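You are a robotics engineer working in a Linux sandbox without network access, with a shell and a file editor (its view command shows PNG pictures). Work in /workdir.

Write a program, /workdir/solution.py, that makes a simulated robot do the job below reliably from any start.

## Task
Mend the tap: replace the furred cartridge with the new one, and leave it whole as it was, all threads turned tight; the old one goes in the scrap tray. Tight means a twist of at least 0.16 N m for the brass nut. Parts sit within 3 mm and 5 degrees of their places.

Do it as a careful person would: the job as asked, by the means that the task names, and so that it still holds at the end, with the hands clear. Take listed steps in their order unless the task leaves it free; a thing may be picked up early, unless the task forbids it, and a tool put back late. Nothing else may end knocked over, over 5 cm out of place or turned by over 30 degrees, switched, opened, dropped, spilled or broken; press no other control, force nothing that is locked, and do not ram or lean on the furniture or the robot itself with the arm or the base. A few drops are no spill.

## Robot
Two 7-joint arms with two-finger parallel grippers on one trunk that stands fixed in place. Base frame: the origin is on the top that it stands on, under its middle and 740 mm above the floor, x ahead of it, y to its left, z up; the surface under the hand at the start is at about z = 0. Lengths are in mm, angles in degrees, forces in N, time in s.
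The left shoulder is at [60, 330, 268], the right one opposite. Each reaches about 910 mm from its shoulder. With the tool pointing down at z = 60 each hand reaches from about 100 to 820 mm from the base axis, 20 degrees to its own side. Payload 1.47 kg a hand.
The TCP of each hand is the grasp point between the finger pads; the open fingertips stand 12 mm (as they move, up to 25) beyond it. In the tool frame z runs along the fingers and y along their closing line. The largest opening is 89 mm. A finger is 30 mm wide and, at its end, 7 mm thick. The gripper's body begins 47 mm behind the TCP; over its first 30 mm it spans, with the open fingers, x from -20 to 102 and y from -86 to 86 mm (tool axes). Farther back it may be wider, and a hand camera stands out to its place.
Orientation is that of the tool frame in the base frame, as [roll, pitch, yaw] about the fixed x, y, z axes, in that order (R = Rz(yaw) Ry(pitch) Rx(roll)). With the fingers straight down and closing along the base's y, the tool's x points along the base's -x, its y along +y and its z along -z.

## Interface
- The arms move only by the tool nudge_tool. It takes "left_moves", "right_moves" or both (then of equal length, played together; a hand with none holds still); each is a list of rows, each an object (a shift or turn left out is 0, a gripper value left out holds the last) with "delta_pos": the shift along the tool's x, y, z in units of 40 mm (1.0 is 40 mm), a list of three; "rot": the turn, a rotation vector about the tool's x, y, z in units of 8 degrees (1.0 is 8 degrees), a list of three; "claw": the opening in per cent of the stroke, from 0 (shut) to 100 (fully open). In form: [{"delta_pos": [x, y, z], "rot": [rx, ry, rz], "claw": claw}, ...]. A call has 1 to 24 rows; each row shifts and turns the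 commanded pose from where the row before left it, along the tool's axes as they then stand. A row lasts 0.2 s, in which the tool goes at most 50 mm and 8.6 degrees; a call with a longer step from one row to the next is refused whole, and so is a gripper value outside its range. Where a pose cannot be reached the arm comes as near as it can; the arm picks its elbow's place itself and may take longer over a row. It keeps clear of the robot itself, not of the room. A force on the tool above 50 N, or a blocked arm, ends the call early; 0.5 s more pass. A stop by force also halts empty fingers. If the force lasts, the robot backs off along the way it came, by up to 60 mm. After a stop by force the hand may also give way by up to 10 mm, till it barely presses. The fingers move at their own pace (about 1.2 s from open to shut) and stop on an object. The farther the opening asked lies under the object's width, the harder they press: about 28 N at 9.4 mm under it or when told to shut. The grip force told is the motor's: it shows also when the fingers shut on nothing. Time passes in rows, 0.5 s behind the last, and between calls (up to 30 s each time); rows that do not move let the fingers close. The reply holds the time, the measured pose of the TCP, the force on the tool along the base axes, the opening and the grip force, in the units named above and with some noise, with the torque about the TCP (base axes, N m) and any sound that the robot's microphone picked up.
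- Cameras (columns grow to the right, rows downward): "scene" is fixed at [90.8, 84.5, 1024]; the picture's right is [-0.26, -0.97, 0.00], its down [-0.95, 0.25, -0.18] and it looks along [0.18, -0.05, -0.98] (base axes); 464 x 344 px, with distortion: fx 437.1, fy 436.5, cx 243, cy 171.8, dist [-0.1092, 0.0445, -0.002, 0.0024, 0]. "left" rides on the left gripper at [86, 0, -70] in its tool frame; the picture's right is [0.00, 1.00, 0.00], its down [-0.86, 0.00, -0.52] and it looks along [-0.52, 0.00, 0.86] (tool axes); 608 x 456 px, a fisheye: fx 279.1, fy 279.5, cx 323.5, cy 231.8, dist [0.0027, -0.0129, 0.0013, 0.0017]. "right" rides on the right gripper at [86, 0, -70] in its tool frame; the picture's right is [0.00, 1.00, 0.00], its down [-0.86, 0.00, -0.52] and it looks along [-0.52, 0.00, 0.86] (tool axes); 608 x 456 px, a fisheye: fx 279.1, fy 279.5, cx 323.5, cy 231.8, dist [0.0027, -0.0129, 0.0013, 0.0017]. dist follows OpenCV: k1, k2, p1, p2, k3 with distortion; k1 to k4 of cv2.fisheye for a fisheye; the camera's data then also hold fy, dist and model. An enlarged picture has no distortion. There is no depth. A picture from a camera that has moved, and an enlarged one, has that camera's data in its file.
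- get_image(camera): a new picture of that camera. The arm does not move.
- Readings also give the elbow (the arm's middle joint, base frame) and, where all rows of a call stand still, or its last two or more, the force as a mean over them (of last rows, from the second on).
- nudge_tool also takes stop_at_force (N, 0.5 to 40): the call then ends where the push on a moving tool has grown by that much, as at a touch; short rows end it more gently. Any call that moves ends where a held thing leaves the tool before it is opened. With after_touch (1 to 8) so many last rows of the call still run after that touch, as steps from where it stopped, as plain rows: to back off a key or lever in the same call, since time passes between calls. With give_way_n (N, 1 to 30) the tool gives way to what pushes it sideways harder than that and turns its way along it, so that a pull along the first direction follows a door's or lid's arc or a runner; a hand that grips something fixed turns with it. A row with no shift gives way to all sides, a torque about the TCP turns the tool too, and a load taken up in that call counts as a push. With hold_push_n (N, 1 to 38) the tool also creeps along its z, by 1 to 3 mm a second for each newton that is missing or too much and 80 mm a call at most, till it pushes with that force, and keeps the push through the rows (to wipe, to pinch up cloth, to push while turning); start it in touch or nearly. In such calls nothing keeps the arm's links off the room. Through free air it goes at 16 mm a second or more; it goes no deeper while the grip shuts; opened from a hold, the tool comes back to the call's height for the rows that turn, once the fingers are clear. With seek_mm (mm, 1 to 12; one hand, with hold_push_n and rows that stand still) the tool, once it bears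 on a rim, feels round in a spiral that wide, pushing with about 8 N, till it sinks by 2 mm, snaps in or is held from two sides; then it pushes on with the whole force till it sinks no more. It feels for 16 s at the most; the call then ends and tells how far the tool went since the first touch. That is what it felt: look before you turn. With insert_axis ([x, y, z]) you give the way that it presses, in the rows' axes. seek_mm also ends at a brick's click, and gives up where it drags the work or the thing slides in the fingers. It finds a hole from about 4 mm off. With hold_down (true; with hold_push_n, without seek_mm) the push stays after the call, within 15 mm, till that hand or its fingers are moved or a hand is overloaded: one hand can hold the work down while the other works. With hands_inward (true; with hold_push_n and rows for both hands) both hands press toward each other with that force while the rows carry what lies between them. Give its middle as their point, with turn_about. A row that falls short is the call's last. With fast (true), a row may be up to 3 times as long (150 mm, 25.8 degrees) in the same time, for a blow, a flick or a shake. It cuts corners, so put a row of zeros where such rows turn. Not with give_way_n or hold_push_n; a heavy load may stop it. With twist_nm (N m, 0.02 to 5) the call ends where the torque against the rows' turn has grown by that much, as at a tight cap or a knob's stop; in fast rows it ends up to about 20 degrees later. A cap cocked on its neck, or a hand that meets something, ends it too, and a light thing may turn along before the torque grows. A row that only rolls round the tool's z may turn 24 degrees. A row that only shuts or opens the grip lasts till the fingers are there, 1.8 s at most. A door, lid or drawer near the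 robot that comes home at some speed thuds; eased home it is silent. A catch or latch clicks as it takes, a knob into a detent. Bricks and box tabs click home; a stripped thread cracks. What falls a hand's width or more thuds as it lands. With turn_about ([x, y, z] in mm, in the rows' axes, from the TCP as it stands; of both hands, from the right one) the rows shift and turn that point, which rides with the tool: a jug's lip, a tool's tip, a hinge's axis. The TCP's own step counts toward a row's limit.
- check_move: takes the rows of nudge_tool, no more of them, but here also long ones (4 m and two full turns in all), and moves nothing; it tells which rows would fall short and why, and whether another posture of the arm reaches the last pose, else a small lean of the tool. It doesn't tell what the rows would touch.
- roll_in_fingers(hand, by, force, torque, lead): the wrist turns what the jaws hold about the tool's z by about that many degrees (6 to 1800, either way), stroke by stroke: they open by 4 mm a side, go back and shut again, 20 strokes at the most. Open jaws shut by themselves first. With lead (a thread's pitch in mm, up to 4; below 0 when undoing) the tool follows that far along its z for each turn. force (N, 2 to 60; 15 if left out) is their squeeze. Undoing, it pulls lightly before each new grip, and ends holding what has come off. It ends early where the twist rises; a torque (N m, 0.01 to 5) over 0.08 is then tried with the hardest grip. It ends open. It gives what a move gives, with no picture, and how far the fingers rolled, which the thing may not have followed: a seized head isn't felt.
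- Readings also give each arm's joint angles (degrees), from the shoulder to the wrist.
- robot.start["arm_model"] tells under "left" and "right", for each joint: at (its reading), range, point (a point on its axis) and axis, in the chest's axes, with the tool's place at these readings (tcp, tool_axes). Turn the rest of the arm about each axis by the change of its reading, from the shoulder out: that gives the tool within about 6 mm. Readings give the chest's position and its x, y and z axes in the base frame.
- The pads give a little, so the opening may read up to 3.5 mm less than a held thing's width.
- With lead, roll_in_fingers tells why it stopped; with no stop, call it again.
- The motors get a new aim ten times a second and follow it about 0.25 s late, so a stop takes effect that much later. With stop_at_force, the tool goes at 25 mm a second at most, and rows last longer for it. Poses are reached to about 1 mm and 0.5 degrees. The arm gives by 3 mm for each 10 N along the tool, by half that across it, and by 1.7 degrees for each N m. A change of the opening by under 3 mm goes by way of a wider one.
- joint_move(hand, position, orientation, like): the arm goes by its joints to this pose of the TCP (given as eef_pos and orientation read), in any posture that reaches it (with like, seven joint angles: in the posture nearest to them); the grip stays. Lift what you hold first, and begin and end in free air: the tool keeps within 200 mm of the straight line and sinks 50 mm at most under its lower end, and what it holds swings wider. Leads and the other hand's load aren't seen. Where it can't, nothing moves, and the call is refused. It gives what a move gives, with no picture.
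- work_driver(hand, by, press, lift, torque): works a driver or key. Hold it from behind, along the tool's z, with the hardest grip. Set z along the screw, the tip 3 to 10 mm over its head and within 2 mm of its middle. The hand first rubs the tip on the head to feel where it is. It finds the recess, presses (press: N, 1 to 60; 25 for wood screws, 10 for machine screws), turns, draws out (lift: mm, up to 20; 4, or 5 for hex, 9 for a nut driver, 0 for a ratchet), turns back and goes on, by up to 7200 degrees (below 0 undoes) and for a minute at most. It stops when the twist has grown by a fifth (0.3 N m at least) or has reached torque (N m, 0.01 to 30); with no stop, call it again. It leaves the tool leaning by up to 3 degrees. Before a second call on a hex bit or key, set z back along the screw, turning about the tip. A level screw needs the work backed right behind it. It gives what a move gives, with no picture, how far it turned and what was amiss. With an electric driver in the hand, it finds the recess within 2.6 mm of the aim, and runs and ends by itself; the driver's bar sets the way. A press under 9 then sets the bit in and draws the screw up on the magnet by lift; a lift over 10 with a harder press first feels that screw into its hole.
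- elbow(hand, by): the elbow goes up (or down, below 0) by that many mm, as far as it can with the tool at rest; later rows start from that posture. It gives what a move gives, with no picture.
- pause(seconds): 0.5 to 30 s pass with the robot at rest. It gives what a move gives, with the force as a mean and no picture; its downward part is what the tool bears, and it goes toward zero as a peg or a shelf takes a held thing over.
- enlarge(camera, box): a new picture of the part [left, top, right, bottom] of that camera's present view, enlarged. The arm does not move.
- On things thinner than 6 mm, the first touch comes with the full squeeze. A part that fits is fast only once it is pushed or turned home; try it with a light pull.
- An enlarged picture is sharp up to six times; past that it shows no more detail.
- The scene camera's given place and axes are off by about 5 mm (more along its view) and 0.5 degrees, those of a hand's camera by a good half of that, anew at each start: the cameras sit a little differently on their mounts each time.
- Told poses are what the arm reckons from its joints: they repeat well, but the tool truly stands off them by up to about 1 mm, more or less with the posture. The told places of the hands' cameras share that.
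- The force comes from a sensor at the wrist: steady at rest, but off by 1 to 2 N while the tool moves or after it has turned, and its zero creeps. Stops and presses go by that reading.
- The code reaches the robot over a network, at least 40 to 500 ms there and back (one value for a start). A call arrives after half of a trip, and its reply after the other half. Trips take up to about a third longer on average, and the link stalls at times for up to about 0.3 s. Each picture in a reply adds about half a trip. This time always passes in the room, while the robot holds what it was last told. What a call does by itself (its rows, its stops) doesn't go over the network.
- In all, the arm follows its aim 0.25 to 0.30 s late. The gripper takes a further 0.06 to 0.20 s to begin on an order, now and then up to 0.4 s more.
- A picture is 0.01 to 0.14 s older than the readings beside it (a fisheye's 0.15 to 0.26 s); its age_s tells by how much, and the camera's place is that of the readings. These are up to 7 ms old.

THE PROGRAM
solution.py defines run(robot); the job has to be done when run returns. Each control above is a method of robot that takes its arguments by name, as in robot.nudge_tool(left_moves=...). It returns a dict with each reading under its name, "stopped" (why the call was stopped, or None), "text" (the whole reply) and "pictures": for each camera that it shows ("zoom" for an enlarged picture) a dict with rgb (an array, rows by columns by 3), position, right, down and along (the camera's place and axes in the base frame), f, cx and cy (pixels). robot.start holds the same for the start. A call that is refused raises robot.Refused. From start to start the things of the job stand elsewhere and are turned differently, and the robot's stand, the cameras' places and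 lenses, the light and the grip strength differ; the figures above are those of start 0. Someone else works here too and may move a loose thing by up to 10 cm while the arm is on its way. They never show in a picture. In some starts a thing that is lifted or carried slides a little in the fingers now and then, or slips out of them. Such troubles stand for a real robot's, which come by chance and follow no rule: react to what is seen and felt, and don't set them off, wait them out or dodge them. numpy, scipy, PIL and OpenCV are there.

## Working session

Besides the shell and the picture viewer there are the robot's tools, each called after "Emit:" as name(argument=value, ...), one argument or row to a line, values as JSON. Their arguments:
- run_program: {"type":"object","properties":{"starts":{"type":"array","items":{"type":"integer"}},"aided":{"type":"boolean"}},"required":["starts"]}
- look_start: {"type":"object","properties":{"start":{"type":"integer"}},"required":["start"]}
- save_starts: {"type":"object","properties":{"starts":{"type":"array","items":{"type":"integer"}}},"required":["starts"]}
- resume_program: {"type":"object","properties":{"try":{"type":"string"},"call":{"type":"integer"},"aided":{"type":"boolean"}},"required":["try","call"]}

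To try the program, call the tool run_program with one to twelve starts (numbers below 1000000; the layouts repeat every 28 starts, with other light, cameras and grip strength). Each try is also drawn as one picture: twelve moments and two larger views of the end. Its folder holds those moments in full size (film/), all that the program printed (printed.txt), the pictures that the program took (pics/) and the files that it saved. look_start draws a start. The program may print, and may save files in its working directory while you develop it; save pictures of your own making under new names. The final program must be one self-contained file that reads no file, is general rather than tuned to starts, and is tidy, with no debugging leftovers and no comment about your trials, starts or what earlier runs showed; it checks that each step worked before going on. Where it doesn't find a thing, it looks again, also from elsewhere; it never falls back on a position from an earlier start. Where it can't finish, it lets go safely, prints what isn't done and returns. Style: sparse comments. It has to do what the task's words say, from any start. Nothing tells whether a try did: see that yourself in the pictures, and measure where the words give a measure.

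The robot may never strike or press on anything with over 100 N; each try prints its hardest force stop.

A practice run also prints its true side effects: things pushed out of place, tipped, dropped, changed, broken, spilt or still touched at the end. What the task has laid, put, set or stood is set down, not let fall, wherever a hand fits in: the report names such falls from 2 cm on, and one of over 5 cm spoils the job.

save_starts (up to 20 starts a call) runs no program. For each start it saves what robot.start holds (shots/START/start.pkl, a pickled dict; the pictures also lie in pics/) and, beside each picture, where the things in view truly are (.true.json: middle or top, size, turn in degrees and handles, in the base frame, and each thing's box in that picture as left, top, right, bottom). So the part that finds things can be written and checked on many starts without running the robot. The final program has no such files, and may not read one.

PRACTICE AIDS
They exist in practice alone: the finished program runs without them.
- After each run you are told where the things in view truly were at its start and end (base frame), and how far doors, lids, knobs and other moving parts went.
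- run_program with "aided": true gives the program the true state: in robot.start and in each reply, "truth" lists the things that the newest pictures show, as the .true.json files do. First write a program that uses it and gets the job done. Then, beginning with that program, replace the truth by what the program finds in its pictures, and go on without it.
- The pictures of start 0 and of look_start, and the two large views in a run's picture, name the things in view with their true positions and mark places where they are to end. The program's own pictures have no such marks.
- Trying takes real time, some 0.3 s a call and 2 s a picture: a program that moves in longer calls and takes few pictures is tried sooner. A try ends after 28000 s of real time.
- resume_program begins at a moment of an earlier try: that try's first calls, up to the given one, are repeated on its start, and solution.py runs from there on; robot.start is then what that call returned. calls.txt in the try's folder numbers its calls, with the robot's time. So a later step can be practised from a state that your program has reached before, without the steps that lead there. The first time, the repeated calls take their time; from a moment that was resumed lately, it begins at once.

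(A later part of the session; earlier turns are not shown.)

```bash
cd /workdir; cat src/b_vision.py
```

```text
@dataclass(frozen=True, eq=False)
class Shape:
    """A turned body: its outer profile, sharp rims and bore as (radius, height), in mm."""
    profile: tuple
    rims: tuple
    bore: tuple = ((-1, 0),)
    lines: tuple = ()
    bar: tuple = ((0, 0, 0), (0, 0, 0))

    @property
    def radius(self):
        return max(r for r, _ in self.profile)

    @property
    def height(self):
        return self.profile[-1][1]

    def hides(self, points):
        r, z = np.hypot(points[..., 0], points[..., 1]), points[..., 2]
        inner, outer = (np.interp(z, *np.array(wall).T[::-1]) for wall in (self.bore, self.profile))
        solid = (r > inner + .15) & (r < outer - .15) & (z > .1) & (z < self.height - .1)
        return solid | ((points > self.bar[0]) & (points < self.bar[1])).all(-1)

    def edges(self, eye):
        points, tangents = [], []
        for r, z in self.rims:
            a = np.linspace(0, 2 * np.pi, int(24 + 1.5 * r), endpoint=False)
            points.append(np.c_[r * np.cos(a), r * np.sin(a), np.full_like(a, z)])
            tangents.append(np.c_[-np.sin(a), np.cos(a), 0 * a])
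        lines = list(self.lines)
        for (r, z0), (r1, z1) in zip(self.profile, self.profile[1:]):
            if r == r1 and z1 - z0 > 6 and np.hypot(*eye[:2]) > 1.2 * r:
                for sign in (-1, 1):
                    side = r * toward(heading(eye) + sign * np.degrees(np.arccos(r / np.hypot(*eye[:2]))))
                    lines.append((side + UP * (z0 + 1), side + UP * (z1 - 1)))
        for a, b in np.array(lines, float).reshape(-1, 2, 3):
            n = int(np.linalg.norm(b - a) / 3.5) + 2
            points.append(np.linspace(a, b, n))
            tangents.append(np.tile(unit(b - a), (n, 1)))
        return np.vstack(points), np.vstack(tangents)


def visible_edges(stack, eye):
    """Edge points and tangents of (shape, height) pairs on one axis, seen from eye."""
    found = [(shape.edges(eye - UP * z), z) for shape, z in stack]
    points = np.vstack([p + UP * z for (p, _), z in found])
    tangents = np.vstack([t for (_, t), _ in found])
    rays = points[:, None] + unit(eye - points)[:, None] * np.geomspace(.6, 110, 28)[:, None]
    hidden = np.any([shape.hides(rays - UP * z).any(1) for shape, z in stack], 0)
    return points[~hidden], tangents[~hidden]


@dataclass(frozen=True, eq=False)
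class Fit:
    pose: Pose
    match: float


def best(fits):
    return max(fits, key=lambda fit: fit.match)


class View:
    """One picture, its camera, and the fitting of shapes to its edges."""
    BINS = 12

    def __init__(self, picture, mount_error):
        self.data, self.rgb = picture, np.asarray(picture['rgb'])
        self.told = Pose(np.array(picture['position'], float),
                         np.array([picture['right'], picture['down'], picture['along']], float).T)
        self.remount(mount_error)
        self.focal = np.array([picture['f'], picture.get('fy') or picture['f']])
        self.centre = np.array([picture['cx'], picture['cy']])
        self.fisheye = picture.get('model') == 'fisheye'
        self.spread_maps = {}

    def remount(self, error):
        self.camera = self.told @ Pose(np.array(error[:3]), turn(error[3:]))

    def lens_angle(self, t):
        k = self.data['dist']
        return t * (1 + t ** 2 * (k[0] + t ** 2 * (k[1] + t ** 2 * (k[2] + t ** 2 * k[3]))))

    def project(self, points):
        p = (points - self.camera.pos) @ self.camera.rot
        if self.fisheye:
            r = np.hypot(p[..., 0], p[..., 1]) + 1e-9
            scale = self.lens_angle(np.arctan2(r, p[..., 2])) / r
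        else:
            scale = 1 / np.maximum(p[..., 2], 1)
        return p[..., :2] * scale[..., None] * self.focal + self.centre

    @staticmethod
    def sample(image, pixels):
        return ndimage.map_coordinates(image, [pixels[..., 1], pixels[..., 0]], order=1)

    def inside(self, pixels, margin=3):
        return ((pixels > margin) & (pixels < np.array(self.rgb.shape[1::-1]) - margin - 1)).all(-1)

    def colours(self, points):
        """Log red/green, log blue/green and log green at points; NaN outside the picture."""
        logs = np.log(cv2.GaussianBlur(self.rgb.astype(np.float32), (0, 0), .8) + 8)
        pixels = self.project(points)
        red, green, blue = (self.sample(logs[..., k], pixels) for k in range(3))
        return np.where(self.inside(pixels)[..., None], np.stack([red - green, blue - green, green], -1), np.nan)

    @cached_property
    def tensor(self):
        image = np.sqrt(self.rgb.astype(np.float32) / 255)
        grey = image.mean(2, keepdims=True)
        image = cv2.GaussianBlur(grey + 1.7 * (image - grey), (0, 0), .7 if self.fisheye else 1.2)
        gx, gy = (cv2.Sobel(image, cv2.CV_32F, dx, 1 - dx, scale=1 / 8) for dx in (1, 0))
        return [(a * b).mean(2) for a, b in ((gx, gx), (gx, gy), (gy, gy))]

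    @staticmethod
    def strength(xx, xy, yy, nx, ny):
        across = xx * nx * nx + 2 * xy * nx * ny + yy * ny * ny
        return np.sqrt(np.maximum(across - 5 * (xx + yy - across), 0))

    @cached_property
    def direction_maps(self):
        maps = []
        for a in np.arange(self.BINS) * np.pi / self.BINS:
            s = self.strength(*self.tensor, float(np.cos(a)), float(np.sin(a)))
            maps.append(s * s / (s * s + .012 ** 2))
        return maps

    def spread(self, reach):
        if reach not in self.spread_maps:
            kernel = cv2.getStructuringElement(cv2.MORPH_ELLIPSE, (2 * reach + 1,) * 2)
            self.spread_maps[reach] = np.pad([cv2.dilate(m, kernel) for m in self.direction_maps], ((0, 0), (1, 1), (1, 1)))
        return self.spread_maps[reach]

    def outline(self, stack, pose):
        points, tangents = visible_edges(stack, pose.inverse()(self.camera.pos))
        pixels = self.project(pose(points))
        along = unit(self.project(pose(points + .1 * tangents)) - pixels)
        return points, pixels, np.c_[-along[:, 1], along[:, 0]]

    def pixels_per_mm(self, point):
        return np.linalg.norm(self.project(point + self.camera.rot[:, 0]) - self.project(point))

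    def scan(self, stack, pose, reach, step):
        """Best of the shifts on a grid; reach gives three half-widths as vectors."""
        steps = [np.linspace(-1, 1, 2 * int(np.ceil(np.linalg.norm(r) / step)) + 1) for r in reach]
        shifts = np.stack(np.meshgrid(*steps), -1).reshape(-1, 3) @ np.array(reach)
        points, _, normals = self.outline(stack, pose)
        keep = slice(None, None, len(points) // 130 + 1)
        bins = np.rint(np.arctan2(normals[keep, 1], normals[keep, 0]) * self.BINS / np.pi).astype(int) % self.BINS
        points = pose(points[keep])
        maps = self.spread(int(np.clip(round(.45 * step * self.pixels_per_mm(points.mean(0))), 0, 10)))
        scores = []
        for chunk in np.array_split(shifts, len(shifts) // 4000 + 1):
            pixels = np.rint(self.project(points + chunk[:, None])).astype(int) + 1
            u, v = np.clip(pixels[..., 0], 0, maps.shape[2] - 1), np.clip(pixels[..., 1], 0, maps.shape[1] - 1)
            scores.append(maps[bins, v, u].mean(1))
        scores = np.concatenate(scores)
        return Fit(pose.shifted(shifts[scores.argmax()]), float(scores.max()))

    def nearest_edges(self, pixels, normals, reach):
        offsets = np.arange(-reach - 1, reach + 1.1, .5)
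        probes = pixels[:, None] + normals[:, None] * offsets[:, None]
        s = self.strength(*(self.sample(t, probes) for t in self.tensor), normals[:, :1], normals[:, 1:])
        a, b, c = s[:, :-2], s[:, 1:-1], s[:, 2:]
        worth = (b >= a) * (b > c) * b * b / (b * b + .008 ** 2) * self.inside(pixels)[:, None]
        rows, best = np.arange(len(s)), (worth * np.exp(-(offsets[1:-1] / reach) ** 2)).argmax(1)
        a, b, c = a[rows, best], b[rows, best], c[rows, best]
        return offsets[best + 1] + .25 * (a - c) / np.minimum(a - 2 * b + c, -1e-9), worth[rows, best]

    def refine(self, stack, pose, play, frame=np.eye(3), reach=1.5):
        """Least-squares fit; play gives the likely shifts (mm) and turns (degrees) in frame."""
        play, total = np.array(play, float), np.zeros(6)
        pivot = UP * (stack[-1][1] + stack[-1][0].height / 2)
        scale = self.pixels_per_mm(pose(pivot))

        def moved(pose, by):
            rot = turn(frame @ by[3:]) @ pose.rot
            return Pose(pose(pivot) + frame @ by[:3] - rot @ pivot, rot)

        for window in np.geomspace(max(reach * scale, 2.5), 2, 6):
            points, pixels, normals = self.outline(stack, pose)
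            gaps, worth = self.nearest_edges(pixels, normals, window)
            slopes = np.array([((self.project(moved(pose, .01 * e)(points)) - pixels) * normals).sum(1) * 100
                               for e in np.eye(6)]).T * play
            step = np.zeros(6)
            for _ in range(5):
                weights = worth / (1 + ((gaps - slopes @ step) / (.3 * window)) ** 2) ** 2 / (.5 * window) ** 2
                step = np.linalg.solve(slopes.T @ (slopes * weights[:, None]) + np.eye(6), slopes.T @ (gaps * weights) - total)
            total += step
            pose = moved(pose, step * play)
        return self.score(stack, pose)

    def score(self, stack, pose):
        points, pixels, normals = self.outline(stack, pose)
        gaps, worth = self.nearest_edges(pixels, normals, 2)
        sharpness = max(1., .2 * self.pixels_per_mm(pose(points.mean(0))))
        return Fit(pose, float(np.mean(worth * np.exp(-(gaps / sharpness) ** 2))))

    def best_fit(self, stack, guesses, play):
        """Scan round every guess, and fit from the three most promising."""
        reach = np.diag([2 * play[0], 2 * play[1], 0.])
        scans = sorted((self.scan(stack, pose, reach, max(play[0] / 4, 1.5)) for pose in guesses), key=lambda f: -f.match)
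        close = np.minimum(play, [3, 3, 4, 5, 5, 5])
        return best(self.fit(stack, scan.pose, close) for scan in scans[:3])

    def fit(self, stack, pose, play, frame=np.eye(3)):
        """Scan twice the play round pose, then refine."""
        reach = 2 * np.array(play[:3], float)
        step = max(reach.max() / 10, .7)
        while True:
            pose = self.scan(stack, pose, (frame * reach).T, step).pose
            if step < 1:
                return self.refine(stack, pose, play, frame)
            reach, step = np.minimum(reach, 2.5 * step), max(step / 2, .7)

    def measure(self, part, pose, play, frame=np.eye(3)):
        """Fit a part; one with a handle is also swung about its axis."""
        fit = self.fit(part.stack, pose, play, frame)
        if part.shape.lines:
            yaws = np.r_[-12:12:.5, 12:348:3] if fit.match < .45 else np.r_[-6:6:.4]
            fit = best(self.score(part.stack, fit.pose @ upright(0 * X, yaw)) for yaw in yaws)
            fit = self.refine(part.stack, fit.pose, np.minimum(play, 2), frame, reach=1)
        return fit


def overhang(opening):
    """How far the fingertips stand beyond the TCP."""
    return float(np.interp(opening, [0, 10, 24, 35, 44, 54, 70, 89], [24.6, 25.3, 25.3, 24.9, 23.8, 22.4, 18.8, 12.2]))


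@dataclass(frozen=True, eq=False)
class Part:
    name: str
    shape: Shape
    seat: float  # height of its foot on the tap
    entry: float  # height of its foot where the fit becomes close
    hold: float  # fingertips above its foot
    tint: str

    @property
    def stack(self):
        return [(self.shape, 0)]

    @property
    def width(self):
        return 2 * self.shape.radius

    @property
    def opening(self):
        return self.width + 16

    @property
    def middle(self):
        return np.array([max(self.shape.bar[1][0] - self.shape.radius, 0), 0, self.shape.height]) / 2

    @property
    def core(self):
        """The middle of its thick body."""
        return UP * min(self.middle[2], 22)

    @property
    def extent(self):
        return float(np.hypot(self.shape.radius + self.middle[0], self.middle[2]))

    @property
    def grip(self):
        """The tool's pose in the part's frame, when it is held from above."""
        return Pose(UP * (self.hold + overhang(self.width)), down(0))

    def half_height(self, quarters):
        return self.shape.radius if quarters == 1 else self.middle[2]

    def top(self, pose):
        return pose(self.middle)[2] + self.half_height(pose.quarters)

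    def rest(self, quarters):
        """Its pose on a level surface, tipped toward x, with its middle over the origin."""
        rot = turn(90 * quarters * Y)
        return Pose(UP * self.half_height(quarters) - rot @ self.middle, rot)

    def levelled(self, pose, yaw):
        """The resting pose nearest to pose; yaw serves where the part shows no direction."""
        if pose.quarters == 1:
            yaw = heading(pose.rot[:, 2])
        elif self.shape.lines:
            yaw = pose.yaw + 90 * pose.quarters
        return upright(pose(self.middle) - UP * self.half_height(pose.quarters), yaw) @ self.rest(pose.quarters)

    def flipped(self, pose):
        return pose @ Pose(UP * self.shape.height, turn(180 * X))


CARTRIDGE = Shape(((16.3, 0), (17.5, 1.2), (17.5, 38.7), (16.4, 40), (12, 40.01), (12, 52.4), (10.5, 54), (5, 54.01),
                   (5, 82.8), (3.8, 84)),
                  ((17.5, 1.2), (17.5, 9.8), (17.5, 38.7), (12, 40), (12, 52.4), (5, 54), (5, 82.8), (3.8, 84)))
HANDLE = tuple(((24, side * y, z), (86, side * y, z)) for y, z in ((7.3, 15), (8, 15), (9, 14), (8, 1.9)) for side in (-1, 1))
OLD = Part('furred cartridge', CARTRIDGE, 117, 135, 23, 'brown')
NEW = replace(OLD, name='new cartridge', tint='blue')
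NUT = Part('nut', Shape(((23.75, 0), (23.75, 32), (22.75, 33)),
                        ((22, 0), (23.75, 0), (23.75, 32), (22.75, 33), (12.6, 33)),
                        ((22, 0), (20.6, 2), (20.6, 29.5), (12.6, 29.6))), 127.4, 141, 13, 'yellow')
SHROUD = Part('shroud', Shape(((27, 0), (27, 39), (25, 43), (20, 46)),
                              ((25.5, 0), (27, 0), (27, 39), (25, 43), (20, 46), (12.8, 46)),
                              ((25.5, 0), (24.3, 2), (24.3, 40), (12.8, 43))), 123, 160, 20, 'chrome')
LEVER = Part('lever', Shape(((22, 0), (22, 17), (19, 20)), ((7, 0), (22, 0), (22, 17), (19, 20), (5.4, 20)),
                            ((7, 0), (5.4, 2)), HANDLE, ((22, -8.8, 2.1), (88, 8.8, 14.8))), 170.8, 201, 2, 'chrome')
CAP = Part('cap', Shape(((12, 0), (12, 12), (10, 14)), ((5.2, 1.4), (6.6, 0), (12, 0), (12, 12), (10, 14)),
                        ((6.6, 0), (5.2, 1.4), (5.2, 11), (-1, 11.1))), 191, 201, 2.5, 'red')
NECK = (Shape(((27, 0), (27, 63), (20.2, 63.01), (20.2, 75)), ((27, 63), (17.9, 73.8), (19.1, 75), (20.2, 75)),
              ((17.9, 0),)), 60)
STEM = (Shape(((5, 0), (5, 8.8), (3.8, 10)), ((5, 8.8), (3.8, 10))), 191)
HEAD = [(replace(part.shape, lines=()), part.seat) for part in (SHROUD, LEVER, CAP)]
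PLATE_TOP, BOARD_TOP, TRAY_FLOOR = 45.5, 8., 4.
PLATE = (Shape(((27, 0), (27.1, 120)), (), lines=tuple(
    line for s in (-1, 1) for line in (((-67, 70 * s, 0), (67, 70 * s, 0)), ((75 * s, -62, 0), (75 * s, 62, 0))))), PLATE_TOP)


def stack_of(parts):
    return [(part.shape, part.seat) for part in parts]
```

```bash
cd /workdir; cat src/d_bench.py
```

```text
@dataclass(frozen=True, eq=False)
class Block:
    """An obstacle: a rounded rectangle that reaches up to top."""
    pose: Pose
    half: tuple
    radius: float
    top: float

    def distance(self, points):
        local = np.abs(self.pose.inverse()(points)[..., :2]) - self.half
        return np.linalg.norm(np.maximum(local, 0), axis=-1) + np.minimum(local.max(-1), 0) - self.radius


def hull(opening):
    """Points on the outside of the hand and wrist, in the tool frame."""
    half = opening / 2
    points = [(x, s * y, overhang(opening)) for x in range(-15, 16, 6) for y in (half, half + 5, half + 10) for s in (-1, 1)]
    points += [(x, s * y, z) for x in (-20, 20) for y, z in ((half + 40, -15), (86, -47)) for s in (-1, 1)]
    points += [(x, y, -47) for x in (-25, 20, 65, 105) for y in (-45, 0, 45)]
    points += [55 * toward(a) - UP * z for z in (120, 190, 260) for a in range(0, 360, 60)]
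    return np.array(points, float)


class Bench:
    """A map of the table, seen from above: its colours and where it is bare."""
    CELL = 4.
    CORNER = np.array([0., -600, 0])
    SIZE = (170, 280)

    def __init__(self, views):
        i, j = np.indices(self.SIZE)
        self.cells = self.CORNER + self.CELL * np.stack([i, j, 0 * i], -1)
        colours = np.array([view.colours(self.cells) for view in views])[..., :2]
        warmth = colours[..., 0] - colours[..., 1]
        self.board, self.wood = (np.median(colours[np.abs(warmth - np.nanpercentile(warmth, share)) < .15], 0)
                                 for share in (4, 70))
        self.level = np.full(self.SIZE, np.nan)
        for view in views:
            level = self.bare(view)
            self.level = np.where(np.isfinite(level), level, self.level)

    def index(self, points):
        cell = np.rint((points - self.CORNER) / self.CELL).astype(int)
        return tuple(np.clip(cell[..., k], 0, self.SIZE[k] - 1) for k in range(2))

    def tones(self, view, points):
        """Warmth (board 0, wood 1), yellowness (red below 0) and log brightness against the bench."""
        colours = view.colours(points)
        span, chroma = self.wood - self.board, colours[..., :2] - self.board
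        warmth = chroma @ span / (span @ span)
        plain = colours[..., 2][(np.abs(warmth - 1) < .25) | (np.abs(warmth) < .15)]
        return warmth, chroma @ unit(span[::-1] * [1, -1]), colours[..., 2] - (np.median(plain) if plain.size else 0)

    def bare(self, view):
        """Height of the bare table or board in each cell, NaN where the view shows something else."""
        warmth, yellow, _ = self.tones(view, self.cells + UP * BOARD_TOP / 2)
        plain = np.abs(yellow) < .13
        return np.select([plain & (np.abs(warmth - 1.02) < .34), plain & (np.abs(warmth) < .16)], [0, BOARD_TOP], np.nan)

    def tinted(self, view, tint, height):
        warmth, yellow, light = self.tones(view, self.cells + UP * height)
        return {'red': yellow < -.25,
                'yellow': (yellow > .14) & (warmth > .8),
                'blue': np.clip(-5 * np.nan_to_num(warmth) - .4, 0, 1),
                'chrome': (np.abs(warmth - .42) < .2) & (light > -.5),
                'brown': (warmth > .65) & (light < -.4)}[tint]

    def distance(self, point):
        return np.linalg.norm((self.cells - point) * FLAT, axis=-1)

    def spots(self, view, tint, height, allowed=True, odds=1.):
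        """Places where the tint is densest, the likeliest first."""
        density = ndimage.gaussian_filter(1. * self.tinted(view, tint, height) * allowed, 12 / self.CELL)
        peaks = (density == ndimage.maximum_filter(density, 11)) & (density > .02)
        return self.cells[peaks][np.argsort(-(density * odds)[peaks])]

    def tray(self, view):
        """Pose of the yellow patch that has the tray's size, long side along x."""
        patches = ndimage.binary_fill_holes(ndimage.binary_closing(self.tinted(view, 'yellow', 30), iterations=2))
        labels, count = ndimage.label(ndimage.binary_opening(patches, iterations=2))
        for label in range(1, count + 1):
            (x, y), sides, angle = cv2.minAreaRect(self.cells[labels == label][:, :2].astype(np.float32))
            if np.abs(np.sort(sides) - [84, 128]).max() < 18:
                return upright([x, y, self.support([x, y, 0], 50)], angle if sides[0] > sides[1] else angle + 90)
        return None

    def support(self, point, radius):
        """Height of what a thing of that radius would stand on at point."""
        near = self.level[self.distance(point) < radius + 30]
        return BOARD_TOP if (near == BOARD_TOP).sum() > (near == 0).sum() else 0.

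    def flat_room(self):
        """Distance from each cell to the edge of the table, the board or a thing."""
        return self.CELL * sum(ndimage.distance_transform_edt(ndimage.median_filter(self.level == z, 3)) for z in (0, BOARD_TOP))

    def mark_unknown(self, blocks):
        """Whatever is neither bare nor one of the known blocks counts as tall."""
        known = np.isfinite(self.level) | np.any([block.distance(self.cells) < 30 for block in blocks], 0)
        self.unknown_room = self.CELL * ndimage.distance_transform_edt(~ndimage.binary_opening(~known, iterations=2))

    def room(self, points, blocks):
        """Least sideways gap between each set of points and anything that stands as high."""
        gaps = np.where(points[..., 2] < 280, self.unknown_room[self.index(points)] + .15 * points[..., 2] - 15, 99)
        for block in blocks:
            gaps = np.minimum(gaps, np.where(points[..., 2] < block.top + 8, block.distance(points), 99))
        return gaps.min(-1)
```

```bash
cd /workdir; cat src/e_job.py
```

```text
GOOD = .45  # share of a shape's edges that a picture has to show
CLEAR = 220.  # the hand and its load travel above this height
YAWS = range(-90, 166, 15)
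LOOKOUTS = ((330, 60), (330, -220), (260, -80), (400, -80), (330, 230), (400, -380))
PARKING = np.array([340., -200, 0])  # parts are set down in free places round here
SHOULDER = np.array([60., -330, 0])
ASIDE = Pose(np.array([260., 560, 400]), down(180))


class Job:
    def __init__(self, robot):
        self.hand, self.spare = Hand(robot, 'right'), Hand(robot, 'left')
        self.on_tap = [OLD, NUT, SHROUD, LEVER, CAP]
        self.where = {}
        self.strays, self.bumps = [], []
        self.sight_errors = [0.]
        self.bench = self.tap = self.tray = None
        self.part = self.held = None
        self.tap_lost = False

    # Getting about

    def blocks(self, but=None):
        tap = [Block(self.tap, (75, 70), 2, PLATE_TOP), Block(self.tap @ upright(90 * X), (70, 0), 15, 140)]
        walls = [Block(self.tray @ upright(side * middle), half, 4, self.tray.pos[2] + 30)
                 for middle, half in ((40 * Y, (62, 0)), (62 * X, (0, 40))) for side in (-1, 1)]
        stand = [Block(upright(10 * X), (15, 0), 45, 400), *(Block(upright([60, y, 0]), (0, 0), 68, 400) for y in (-330, 330))]
        return [*tap, *walls, *stand, *self.strays, *self.part_blocks(but)]

    def part_blocks(self, but):
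        blocks = [Block(self.tap, (0, 0), 28, 205)]
        for part, pose in self.where.items():
            if part is but:
                continue
            middle, radius = pose(part.middle), part.shape.radius
            if pose.quarters == 1:
                blocks.append(Block(upright(middle, heading(pose.rot[:, 2])), (part.middle[2], radius), 0, part.top(pose)))
            else:
                blocks.append(Block(upright(middle, pose.yaw), (part.middle[0], 0), radius, part.top(pose)))
        return blocks

    def over_tap(self, pose):
        return np.linalg.norm((pose.pos - self.tap.pos) * FLAT) < 15

    def above(self, tool):
        hang = 25 if self.held is None else max(25, *self.held([0 * UP, UP * self.part.shape.height])[:, 2] + 5)
        return tool.at(max(CLEAR + hang, tool.pos[2]))

    def go(self, tool, opening=None):
        """Up, across and down to the pose."""
        hand = self.hand
        if np.linalg.norm((tool.pos - hand.aim.pos) * FLAT) > 30 or np.linalg.norm(hand.spin(hand.aim, tool)) > 25:
            if hand.aim.pos[2] < self.above(hand.aim).pos[2] - 5:
                hand.move(self.above(hand.aim))
            if tool.pos[2] < self.above(tool).pos[2] - 5:
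                hand.move(self.above(tool), opening=opening)
        care = {'step': 5, 'stop_at_force': 12} if tool.pos[2] < CLEAR else {}
        if hand.move(tool, opening=opening, settle=2, **care) or np.linalg.norm(hand.pose.pos - tool.pos) > 12:
            raise Retry('the hand did not get there')

    def easiest(self, tools, costs, part):
        """Index of the reachable tool pose that best trades room round the hand against cost."""
        room = self.bench.room(np.array([tool(hull(part.opening)) for tool in tools]), self.blocks(but=part))
        bumped = np.array([sum(tool.near(bump, 5, 20) for bump in self.bumps) for tool in tools])
        for i in np.argsort(costs + 60 * bumped + 10 * np.maximum(5 - room, 0) - np.minimum(room, 25))[:40]:
            if self.hand.reaches([self.above(tools[i]), tools[i]]):
                return i
        raise Failed(f'the {part.name} is out of reach')

    def free_places(self, cloud, part):
        """Bare, level places with room round the points of cloud, the handiest first."""
        bench = self.bench
        places = (bench.cells + UP * bench.level[..., None])[::3, ::3][bench.flat_room()[::3, ::3] > part.extent + 10]
        reach = np.linalg.norm((places - SHOULDER) * FLAT, axis=1)
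        places = places[(reach > 235) & (reach < 620) & (places[:, 0] > 140) & (places[:, 0] < 500)]
        blocks, options = self.blocks(but=part), []
        for yaw in (self.tap.yaw, *YAWS[::2]):
            room = bench.room(places[:, None] + upright(0 * X, yaw)(cloud), blocks)
            cost = np.linalg.norm(places - PARKING, axis=1) + abs(wrap(yaw - self.tap.yaw)) - 12 * np.minimum(room, 32)
            options += [(c, place, yaw) for c, place, r in zip(cost, places, room) if r > 8]
        return [upright(place, yaw) for _, place, yaw in sorted(options, key=lambda option: option[0])[:400:10]]

    # Looking

    def lookouts(self, near=None):
        """Wide views of the bench, first of the given point."""
        first = [] if near is None else [near[:2] + [55, 0]]
        for x, y in (*first, *LOOKOUTS):
            arm = np.array([np.clip(x, 240, 420), max(y, -400), 0]) - SHOULDER
            tool = Pose(SHOULDER + arm * min(1, 550 / np.linalg.norm(arm)) + UP * 400, down(165) @ turn(20 * Y))
            if self.hand.aim.pos[2] < CLEAR + 20:
                self.hand.move(self.above(self.hand.aim))
            self.hand.move(tool, opening=None if self.part else 89, settle=1)
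            yield self.hand.picture()

    def survey(self):
        self.spare.move(ASIDE)
        views = []
        for view in self.lookouts():
            views.append(view)
            if len(views) < 2:
                continue
            self.bench = Bench(views)
            self.tray = self.bench.tray(view) or self.bench.tray(views[0])
            if self.tray:
                break
        else:
            raise Failed('the scrap tray was not found')
        self.find_tap(views[0])
        self.calibrate()
        self.bench.mark_unknown(self.blocks())
        self.search(NEW, self.tray.pos)
        self.bench.mark_unknown(self.blocks())

    def find_tap(self, first):
        """By its red cap."""
        spots = [spot for spot in self.bench.spots(first, 'red', 203) if spot[0] > 140]
        for view in self.lookouts(spots[0] if spots else None):
            for spot in [spot for spot in self.bench.spots(view, 'red', 203) if spot[0] > 140][:3]:
                close = self.hand.zoom(spot + UP * 170, 120)
                fit = close.fit(HEAD, upright(spot), (7, 7, 3, 0, 0, 0))
                if fit.match > .35:
                    turns = [upright(fit.pose.pos, yaw) for yaw in range(0, 360, 4)]
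                    self.place_tap(close.best_fit([PLATE, *stack_of([SHROUD, LEVER, CAP])], turns, (1, 1, 1, 0, 0, 2)).pose)
                    return
        raise Failed('the tap was not found')

    def calibrate(self):
        """Find how the camera sits on its mount, by viewing the tap from several sides and heights."""
        sights = []
        for yaw, height in ((160, 400), (160, 265), (40, 265), (-80, 265), (40, 400), (self.tap.yaw, 265)):
            self.hand.move(Pose(self.tap.pos + UP * height, down(yaw)), settle=2)
            view = self.hand.zoom(self.tap(UP * 185), 48)
            fit = view.fit(HEAD, self.tap, (5, 5, 4, 0, 0, 0))
            if fit.match > .4:
                sights.append((view, view.camera.inverse()(fit.pose(UP * 195))))
        if len(sights) < 4:
            raise Failed('the tap cannot be seen well enough')

        def misfit(values):
            out = [values[:3] / 3, values[3:6] / .3, [(values[8] - 195) / .7]]
            for view, seen in sights:
                view.remount(values[:6])
                miss = view.camera.inverse()(values[6:]) - seen
                along = miss @ unit(seen)
                out += [(miss - along * unit(seen)) / .15, [along / .8]]
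            return np.concatenate(out)

        values = least_squares(misfit, np.r_[np.zeros(6), self.tap(UP * 195)], loss='soft_l1').x
        self.hand.mount_error = values[:6]
        self.place_tap(Pose(values[6:], self.tap.rot))

    def place_tap(self, pose):
        self.tap = upright(pose.pos * FLAT, pose.yaw)
        self.where.update({part: self.tap.shifted(UP * part.seat) for part in self.on_tap})

    def sight_tap(self):
        """Update the tap's pose from close by; returns the view."""
        stack = [NECK, *stack_of(self.on_tap)]
        view = self.hand.zoom(self.tap(UP * (stack[-1][1] + stack[-1][0].height - 15)), 55)
        fit = view.fit(stack, self.tap, (2.5, 2.5, .4, 0, 0, 0))
        if fit.match < .27:
            self.tap_lost = True
            raise Retry('the tap is not where it was')
        plate = view.refine([PLATE], fit.pose, (1, 1, 2, 0, 0, 2), reach=3)
        self.place_tap(Pose(fit.pose.pos, plate.pose.rot if plate.match > .15 else self.tap.rot))
        return view

    def find_tap_again(self):
        stack = [PLATE, NECK, *stack_of(self.on_tap)]
        turns = [upright(self.tap.pos, self.tap.yaw + yaw) for yaw in range(-40, 41, 5)]
        for _ in self.lookouts(self.tap.pos):
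            fit = self.hand.zoom(self.tap(UP * 100), 200).best_fit(stack, turns, (55, 55, 0, 0, 0, 3))
            if fit.match > .3:
                self.place_tap(fit.pose)
                self.tap_lost = False
                return
        raise Failed('the tap is no longer seen')

    def guesses(self, part, spot):
        """For each way in which the part may rest at that spot, its possible poses."""
        on_plate = np.abs(self.tap.inverse()(spot)[:2]).max() < 75
        floor = spot * FLAT + UP * (PLATE_TOP if on_plate else 5)
        for quarters in {LEVER: (0, 2), OLD: (0, 1), NEW: (0, 1)}.get(part, (0, 1, 2)):
            rest = part.rest(quarters)
            yaws = range(0, 360, 8) if quarters == 1 or part is LEVER else [self.tap.yaw]
            yield [upright(floor, yaw) @ rest.shifted(-rest(part.core) * FLAT) for yaw in yaws]

    def search(self, part, near, misses=()):
        """Look for the part all over the bench, by its colour first and then by its edges."""
        bench = self.bench
        allowed = np.all([block.distance(bench.cells) > 0 for block in self.part_blocks(part)], 0)
        odds = np.where(bench.unknown_room > 0, 1, .2) / (1 + (bench.distance(near) / 150) ** 2)
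        height = min(part.shape.height, 25) + 4
        for view in self.lookouts(near):
            fits = []
            for spot in bench.spots(view, part.tint, height, allowed, odds)[:4]:
                close = self.hand.zoom(spot + UP * height, part.extent + 40)
                fit = best(close.best_fit(part.stack, poses, (14, 14, 5, 3, 3, 5)) for poses in self.guesses(part, spot))
                doubt = sum(np.linalg.norm(fit.pose(part.core) - miss(part.core)) < 12 for miss in misses)
                fits.append(Fit(fit.pose, fit.match * .6 ** doubt))
                odds[bench.distance(spot) < 35] *= .3
                if fits[-1].match > (.5 if part is LEVER else .65):
                    break
            if fits and best(fits).match > GOOD:
                self.where[part] = best(fits).pose
                return
            odds[ndimage.binary_erosion(np.isfinite(bench.bare(view)), iterations=4)] *= .2
        raise Failed(f'the {part.name} was not found')

    def look_at(self, part, pose):
        """The part's pose if it is near the given one, either way up; else None."""
        view = self.hand.zoom(pose(part.middle), part.extent + 16)
        guesses = [pose, pose.at(part.entry - 4) if self.over_tap(pose) else part.flipped(pose)]
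        fit = best(view.measure(part, guess, (5, 5, 3, 1.5, 1.5, 4)) for guess in guesses)
        return fit.pose if fit.match > GOOD else None

    def look_in_hand(self):
        """Measure how the part sits in the fingers; returns whether it was made out."""
        part, hand = self.part, self.hand
        view = hand.zoom((hand.pose @ self.held)(part.middle), part.extent + 16)
        tool = view.told @ hand.mount.inverse()
        fits = []
        for pitch in (0, 8, -8, 16, -16, 25, -25, 35, -35):
            fits.append(view.measure(part, tool @ pitched(pitch) @ self.held, (5, .8, 6, .5, 4, 2), tool.rot))
            if fits[-1].match > .55:
                break
        if best(fits).match < .4:
            return False
        held = tool.inverse() @ best(fits).pose
        # Where nothing slid, the shift along x is the steady error between a view from above and one in the hand.
        if np.abs(held.pos - self.held.pos).max() < 2:
            self.sight_errors.append(held.pos[0] - self.held.pos[0])
        self.held = held.shifted(-X * np.median(self.sight_errors))
        return True

    def is_bare(self, place, radius):
        """Look whether the place is still free; what lies there becomes an obstacle."""
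        covered = ndimage.binary_opening(np.isnan(self.bench.bare(self.hand.picture())), iterations=2)
        taken = covered & (self.bench.distance(place) < radius)
        if taken.any():
            self.strays.append(Block(upright(self.bench.cells[taken].mean(0)), (0, 0), 45, 95))
        return not taken.any()

    def sight_tray(self):
        """Update the tray's pose; returns how far it has moved."""
        old, tray = self.tray, self.bench.tray(self.hand.picture())
        if not tray:
            tray = next(filter(None, map(self.bench.tray, self.lookouts(old.pos))), None)
        if not tray:
            raise Failed('the scrap tray is no longer seen')
        self.tray = tray
        return np.linalg.norm(tray.pos - old.pos)

    def in_tray(self, part):
        x, y, z = self.tray.inverse()(self.where[part](part.core))
        return abs(x) < 52 and abs(y) < 30 and z < 36

    # Taking and setting down

    def grips(self, part, pose):
        """Tool poses that grip the part, and how awkward each one is."""
        if pose.quarters == 1:
            along = heading(pose.rot[:, 2])
            tcp = pose(part.core) + UP * (overhang(part.width) - min(part.shape.radius - 2.5, 14))
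            tools = [Pose(tcp, down(along + yaw)) for yaw in (0, 180)]
        else:
            foot = part.flipped(pose) if pose.quarters else pose
            yaws = (pose.yaw, pose.yaw + 180)[pose.quarters // 2:] if part is LEVER else (foot.yaw, self.tap.yaw, *YAWS)
            tools = [upright(foot.pos, yaw) @ part.grip for yaw in yaws]
        ways = [(upright(0 * X), 0), (upright(8 * X), 18), (upright(-8 * X), 22), (pitched(-20).shifted(-5 * UP), 26)]
        costs = [extra + abs(wrap(tool.yaw - tools[0].yaw)) / 20 for _, extra in ways for tool in tools]
        return [tool @ way for way, _ in ways for tool in tools], np.array(costs)

    def hover(self, part):
        """Bring the open hand over the part; returns the pose from which to grip it."""
        misses = []
        for _ in range(6):
            if self.tap_lost:
                self.find_tap_again()
            pose = self.where[part]
            tools, costs = self.grips(part, pose)
            choice = 0 if self.over_tap(pose) else self.easiest(tools, costs, part)
            self.go(tools[choice].at(max(part.top(pose), 85) + 48), part.opening)
            seen = self.look_at(part, pose)
            if seen:
                self.where[part] = seen
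                if seen.near(pose, 20, 20):
                    return self.grips(part, seen)[0][choice]
            elif part in self.on_tap:
                self.tap_lost = True
            else:
                misses.append(pose)
                self.search(part, pose.pos, misses)
        raise Failed(f'the {part.name} cannot be made out')

    def grasp(self, part, tool):
        hand = self.hand
        hand.move(tool.at(hand.aim.pos[2]), step=20)
        if hand.move(tool, step=5, settle=1, stop_at_force=8):
            self.bumps.append(tool)
            raise Retry('the fingers met something')
        hand.shut(part.width)
        self.part, self.held = part, hand.pose.inverse() @ part.levelled(self.where[part], tool.yaw)

    def lift(self):
        """Raise the held part to travel height; returns False if it is stuck on the tap."""
        hand, part = self.hand, self.part
        pose = hand.aim @ self.held
        if self.over_tap(pose) and pose.pos[2] < part.entry + 4:
            pull = {'step': 2, 'stop_at_force': 20} if part is CAP else {'step': 3, 'stop_at_force': 14}
            if hand.rise(part.entry + 6 - pose.pos[2], free=False, **pull):
                return False
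        hand.move(self.above(hand.aim), step=25)
        return True

    def take(self, part, tool):
        self.grasp(part, tool)
        if part is NUT and self.over_tap(self.where[part]):
            self.unscrew()
        if part in self.on_tap:
            self.on_tap.remove(part)
        if not self.lift():
            self.release()
            raise Retry('it sticks')

    def release(self):
        hand = self.hand
        self.where[self.part] = hand.pose @ self.held
        hand.open(hand.width + 16)
        self.part = self.held = None

    def set_down(self, place):
        """Lower the held part to that pose until it rests, and let go."""
        hand = self.hand
        self.go((place @ self.held.inverse()).shifted(UP * 60))
        seen = self.look_in_hand()
        tool = place @ self.held.inverse()
        if not hand.move(tool.shifted(UP * (12 if seen else 50)), step=5, stop_at_force=8):
            if not hand.move(tool.shifted(-UP * 14), step=1.6, stop_at_force=3, free=False):
                raise Retry('it found no rest')
        if hand.pose.pos[2] > tool.pos[2] + 15 and seen:
            self.strays.append(Block(place, (0, 0), 45, 95))
            raise Retry('something lies under it')
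        self.release()

    def park(self, part, then=()):
        """Set the part down in the open, where the hand can also go through the poses of then."""
        hand = self.hand
        rest = part.rest((hand.pose @ self.held).quarters)
        cloud = [pose(hull(part.opening)) for pose in (rest @ self.held.inverse(), *then)]
        cloud += [[part.extent * r * toward(a) for a in range(0, 360, 30) for r in (.4, .9)]]
        for _ in range(5):
            for place in self.free_places(np.vstack(cloud), part):
                tool, path = place @ rest @ self.held.inverse(), [place @ pose for pose in then]
                if all(hand.reaches([self.above(poses[0]), *poses]) for poses in ([tool], path) if poses):
                    break
            else:
                break
            past_handle = [tool @ upright(side * Y * (part is LEVER)) for side in (-130, 130)]
            self.go(self.above(min(past_handle, key=lambda pose: np.linalg.norm(pose.pos[:2] - [300, -100]))))
            if self.is_bare(place.pos, part.extent + 6):
                self.set_down(place @ rest)
                return place
        raise Failed(f'there is no room for the {part.name}')

    def tip_up(self, part):
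        """Set the held part down, take it with a leaning hand, and give it a quarter turn toward upright."""
        hand = self.hand
        quarters = self.where[part].quarters
        before, after = part.rest(quarters), part.rest(quarters - 1)
        first, second = (rest(part.core)[2] + 11 for rest in (before, after))
        pick = Pose(np.array([max(second, 25) - after(part.middle)[2], 0, max(first, 30.5)]), down(0) @ turn(-20 * Y))
        stand = after @ before.inverse() @ pick
        back = upright(-60 * UP)
        place = self.park(part, [pick, pick.shifted(UP * 110), stand.shifted(UP * 110), stand, stand @ back])
        self.go((place @ pick).shifted(UP * 70), part.opening)
        seen = self.look_at(part, self.where[part])
        found = seen and part.levelled(seen, place.yaw) @ before.inverse()
        if not found or found.lean > 5 or abs(wrap(found.yaw - place.yaw)) > 30:
            raise Retry('it has not stayed as it was put')
        place = found.at(place.pos[2])
        self.where[part] = place @ before
        self.grasp(part, place @ pick)
        hand.rise(110, step=25)
        hand.move((place @ stand).shifted(UP * 110))
        self.set_down(place @ after)
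        hand.move(hand.aim @ back, step=15)
        hand.rise(140)
        hand.move(self.above(Pose(hand.aim.pos, down(place.yaw))))

    def turn_over(self, part):
        """Pass the lever to the other hand, which rolls it over by its handle, and take it back."""
        hand, spare = self.hand, self.spare
        self.go(Pose(np.array([370., -40, 370]), down(-90)))
        self.look_in_hand()
        lever = hand.pose @ self.held
        handle = lever @ Pose(np.array([74, 0, 8.5]), turn(-90 * Y))
        back = upright(-70 * UP)
        try:
            if spare.move(handle @ back, opening=50, settle=2) or spare.move(handle, step=5, settle=1, stop_at_force=8):
                raise Retry('the other hand did not get there')
            spare.shut(18)
            lever = spare.pose.inverse() @ lever
            self.release()
            hand.rise(50, settle=1)
            spare.roll(-180 if spare.wrist > 0 else 180, step=12)
            self.where[part] = self.look_at(part, spare.pose @ lever) or spare.pose @ lever
            self.grasp(part, upright(self.where[part].pos, hand.aim.yaw) @ part.grip)
        finally:
            spare.open(50)
            spare.move(spare.aim @ back, step=15)
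            spare.move(ASIDE)
        self.park(part)

    def scrap(self, part):
        for _ in range(4):
            floors = [self.tray @ upright(UP * TRAY_FLOOR, yaw) for yaw in (90, 270, 60, 120, 240, 300)]
            tools = [floor @ self.held.inverse() for floor in floors]
            costs = np.array([abs(wrap(tool.yaw - self.tap.yaw)) / 20 for tool in tools])
            choice = self.easiest(tools, costs, part)
            self.go(self.above(tools[choice]))
            if self.sight_tray() < 12:
                self.set_down(upright(self.tray.pos + UP * TRAY_FLOOR, floors[choice].yaw))
                self.hand.rise(85, settle=2)
                seen = self.look_at(part, self.where[part])
                self.where[part] = seen or self.where[part]
                self.hand.move(self.above(self.hand.aim), settle=1)
                self.sight_tray()
                if not seen or not self.in_tray(part):
                    raise Retry('it is not seen in the tray')
                return
        raise Failed('the tray does not stay in place')

    # Work on the tap

    def regrip_nut(self, axis, height, wrist):
        """Open, turn the wrist back to that angle and grip the nut again, centred on its axis."""
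        hand = self.hand
        hand.open(62)
        hand.move(upright(axis * FLAT + UP * height, hand.aim.yaw) @ NUT.grip, step=2)
        hand.roll(wrist - hand.wrist)
        hand.shut(NUT.width)
        self.held = NUT.grip.inverse()

    def unscrew(self):
        hand, nut = self.hand, self.where[NUT].pos
        height = nut[2]
        for _ in range(11):
            if height > 130.7:
                start = hand.aim
                if not hand.rise(4, step=1, stop_at_force=4, free=False):
                    return
                hand.move(start, step=2, free=False)
            self.regrip_nut(nut, height, 110)
            if not hand.roll(-240, rise=1, **({'step': 10, 'twist_nm': .2} if height > 130 else {})):
                height = min(height + 1, 132.5)
                continue
            # A nut that has caught on the first thread comes free only after it has been turned in a little.
            self.regrip_nut(nut, height, -60)
            hand.roll(160, rise=-.7, step=10, twist_nm=.14)
        raise Failed('the nut does not come off')

    def tighten(self):
        hand = self.hand
        height = (hand.pose @ self.held).pos[2]
        for stroke in range(12):
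            self.regrip_nut(self.tap.pos, height, -130)
            if stroke == 0:
                hand.rise(-1.2, step=1, free=False)
            wrist = hand.wrist
            if hand.roll(230, rise=-1, step=10, twist_nm=.14) and self.draw_tight():
                return
            height = max(height - (hand.wrist - wrist) / 240, NUT.seat)
        raise Retry('the nut does not draw tight')

    def draw_tight(self):
        """Turn on in small steps, reading the twist against that of the open hand."""
        hand = self.hand
        hand.open(62)
        zero = hand.moment[2]
        hand.shut(NUT.width)
        for _ in range(14):
            hand.roll(3, step=1.5)
            if hand.moment[2] - zero > .25:
                return True
        return False

    def lower(self, part, tool):
        """Slide the held part onto the tap; returns whether it got down to its seat."""
        hand = self.hand
        hand.move(tool.at(hand.aim.pos[2]), step=10)
        if hand.move(tool.shifted(UP * (part.entry - part.seat + 4)), step=5, settle=1, stop_at_force=8):
            return False
        for _ in range(4):
            hand.move(tool.shifted(-UP * 8), step=1 if part is CAP else 1.5, stop_at_force=12, free=False)
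            if hand.pose.pos[2] - tool.pos[2] < (7 if part is NUT else 3.5):
                return True
            # It bears on a chamfer, whose sideways push points to the middle.
            caught, force = hand.pose, hand.force
            hand.rise(-3, step=1, settle=2, free=False)
            tool = caught.at(tool.pos[2]).shifted(1.2 * unit((hand.force - force) * FLAT))
            hand.move(tool.at(caught.pos[2] + 2), step=1.5, free=False)
        return False

    def mount(self, part):
        hand = self.hand
        hand.snapped = False
        for _ in range(3):
            self.go(self.above(self.tap @ self.held.inverse() @ upright([-25, -48 * (part is LEVER), 0])))
            if not self.look_in_hand() or self.held.lean < 170 or self.held.pos[2] < part.grip.pos[2] - 2:
                raise Retry('it has shifted in the fingers')
            view = self.sight_tap()
            axis = self.tap
            if part in (LEVER, CAP):
                axis = view.refine([STEM], axis, (.5, .5, 0, 0, 0, 0), reach=.8).pose
            if self.lower(part, axis.shifted(UP * part.seat) @ self.held.inverse()):
                break
            if not self.lift():
                raise Retry('it sticks')
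        else:
            raise Retry('it does not go on')
        if part is NUT:
            self.tighten()
        if part is CAP and not hand.snapped:
            hand.rise(-10, step=.5, free=False)
        self.release()
        hand.move(hand.aim.at(252), step=20, settle=2)
        seat = self.tap.shifted(UP * part.seat)
        seen = self.look_at(part, seat)
        if not seen:
            raise Retry('it is not seen on the tap')
        self.where[part] = seen
        if seen.pos[2] - part.seat > (.7 if part is CAP else 1.5) or seen.lean > 4.5:
            raise Retry('it is not home')
        self.on_tap.append(part)

    def align_lever(self):
        for _ in range(4):
            tool = self.hover(LEVER)
            error = wrap(self.where[LEVER].yaw - self.tap.yaw)
            if abs(error) < 2:
                return
            self.grasp(LEVER, tool)
            self.hand.roll(error, step=3)
            self.release()
        raise Failed('the lever does not point along the spout')

    # The job

    def let_go(self):
        """Set down whatever is still held, lift the open hand clear, and find what has slipped."""
        hand, part = self.hand, self.part
        if hand.loaded and self.lift():
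            self.park(part)
        lost = self.part and hand.pose @ self.held
        self.part = self.held = None
        hand.open(max(hand.width + 8, part.opening if part else 0))
        hand.move(self.above(hand.aim), step=20)
        if lost and self.over_tap(lost):
            self.where[part] = upright(self.tap.pos + UP * part.seat, lost.yaw)
        elif lost:
            self.search(part, lost.pos)

    def transfer(self, part, deliver):
        troubled = False
        for _ in range(9):
            try:
                if troubled:
                    self.let_go()
                troubled = False
                tool = self.hover(part)
                if part is OLD and self.in_tray(part):
                    return
                self.take(part, tool)
                if not self.where[part].quarters:
                    return deliver(part)
                (self.turn_over if part is LEVER else self.tip_up)(part)
            except Retry as trouble:
                print(f'{part.name}: {trouble}; trying again')
                troubled = True
        raise Failed(f'the {part.name} cannot be handled')

    def steps(self):
        yield 'look over the bench', self.survey
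        for part in (CAP, LEVER, SHROUD, NUT):
            yield f'take off the {part.name}', partial(self.transfer, part, self.park)
        yield 'put the furred cartridge in the tray', partial(self.transfer, OLD, self.scrap)
        for part in (NEW, NUT, SHROUD, LEVER, CAP):
            yield f'fit the {part.name}', partial(self.transfer, part, self.mount)
        yield 'point the lever along the spout', self.align_lever


def run(robot):
    job = Job(robot)
    steps = list(job.steps())
    try:
        while steps:
            steps[0][1]()
            steps.pop(0)
    except (Failed, Retry, robot.Refused) as trouble:
        print(f'Stopped: {trouble}. Not done: ' + ', '.join(name for name, _ in steps))
        with suppress(Failed, Retry, robot.Refused):
            job.let_go()
    job.hand.rise(90)
```

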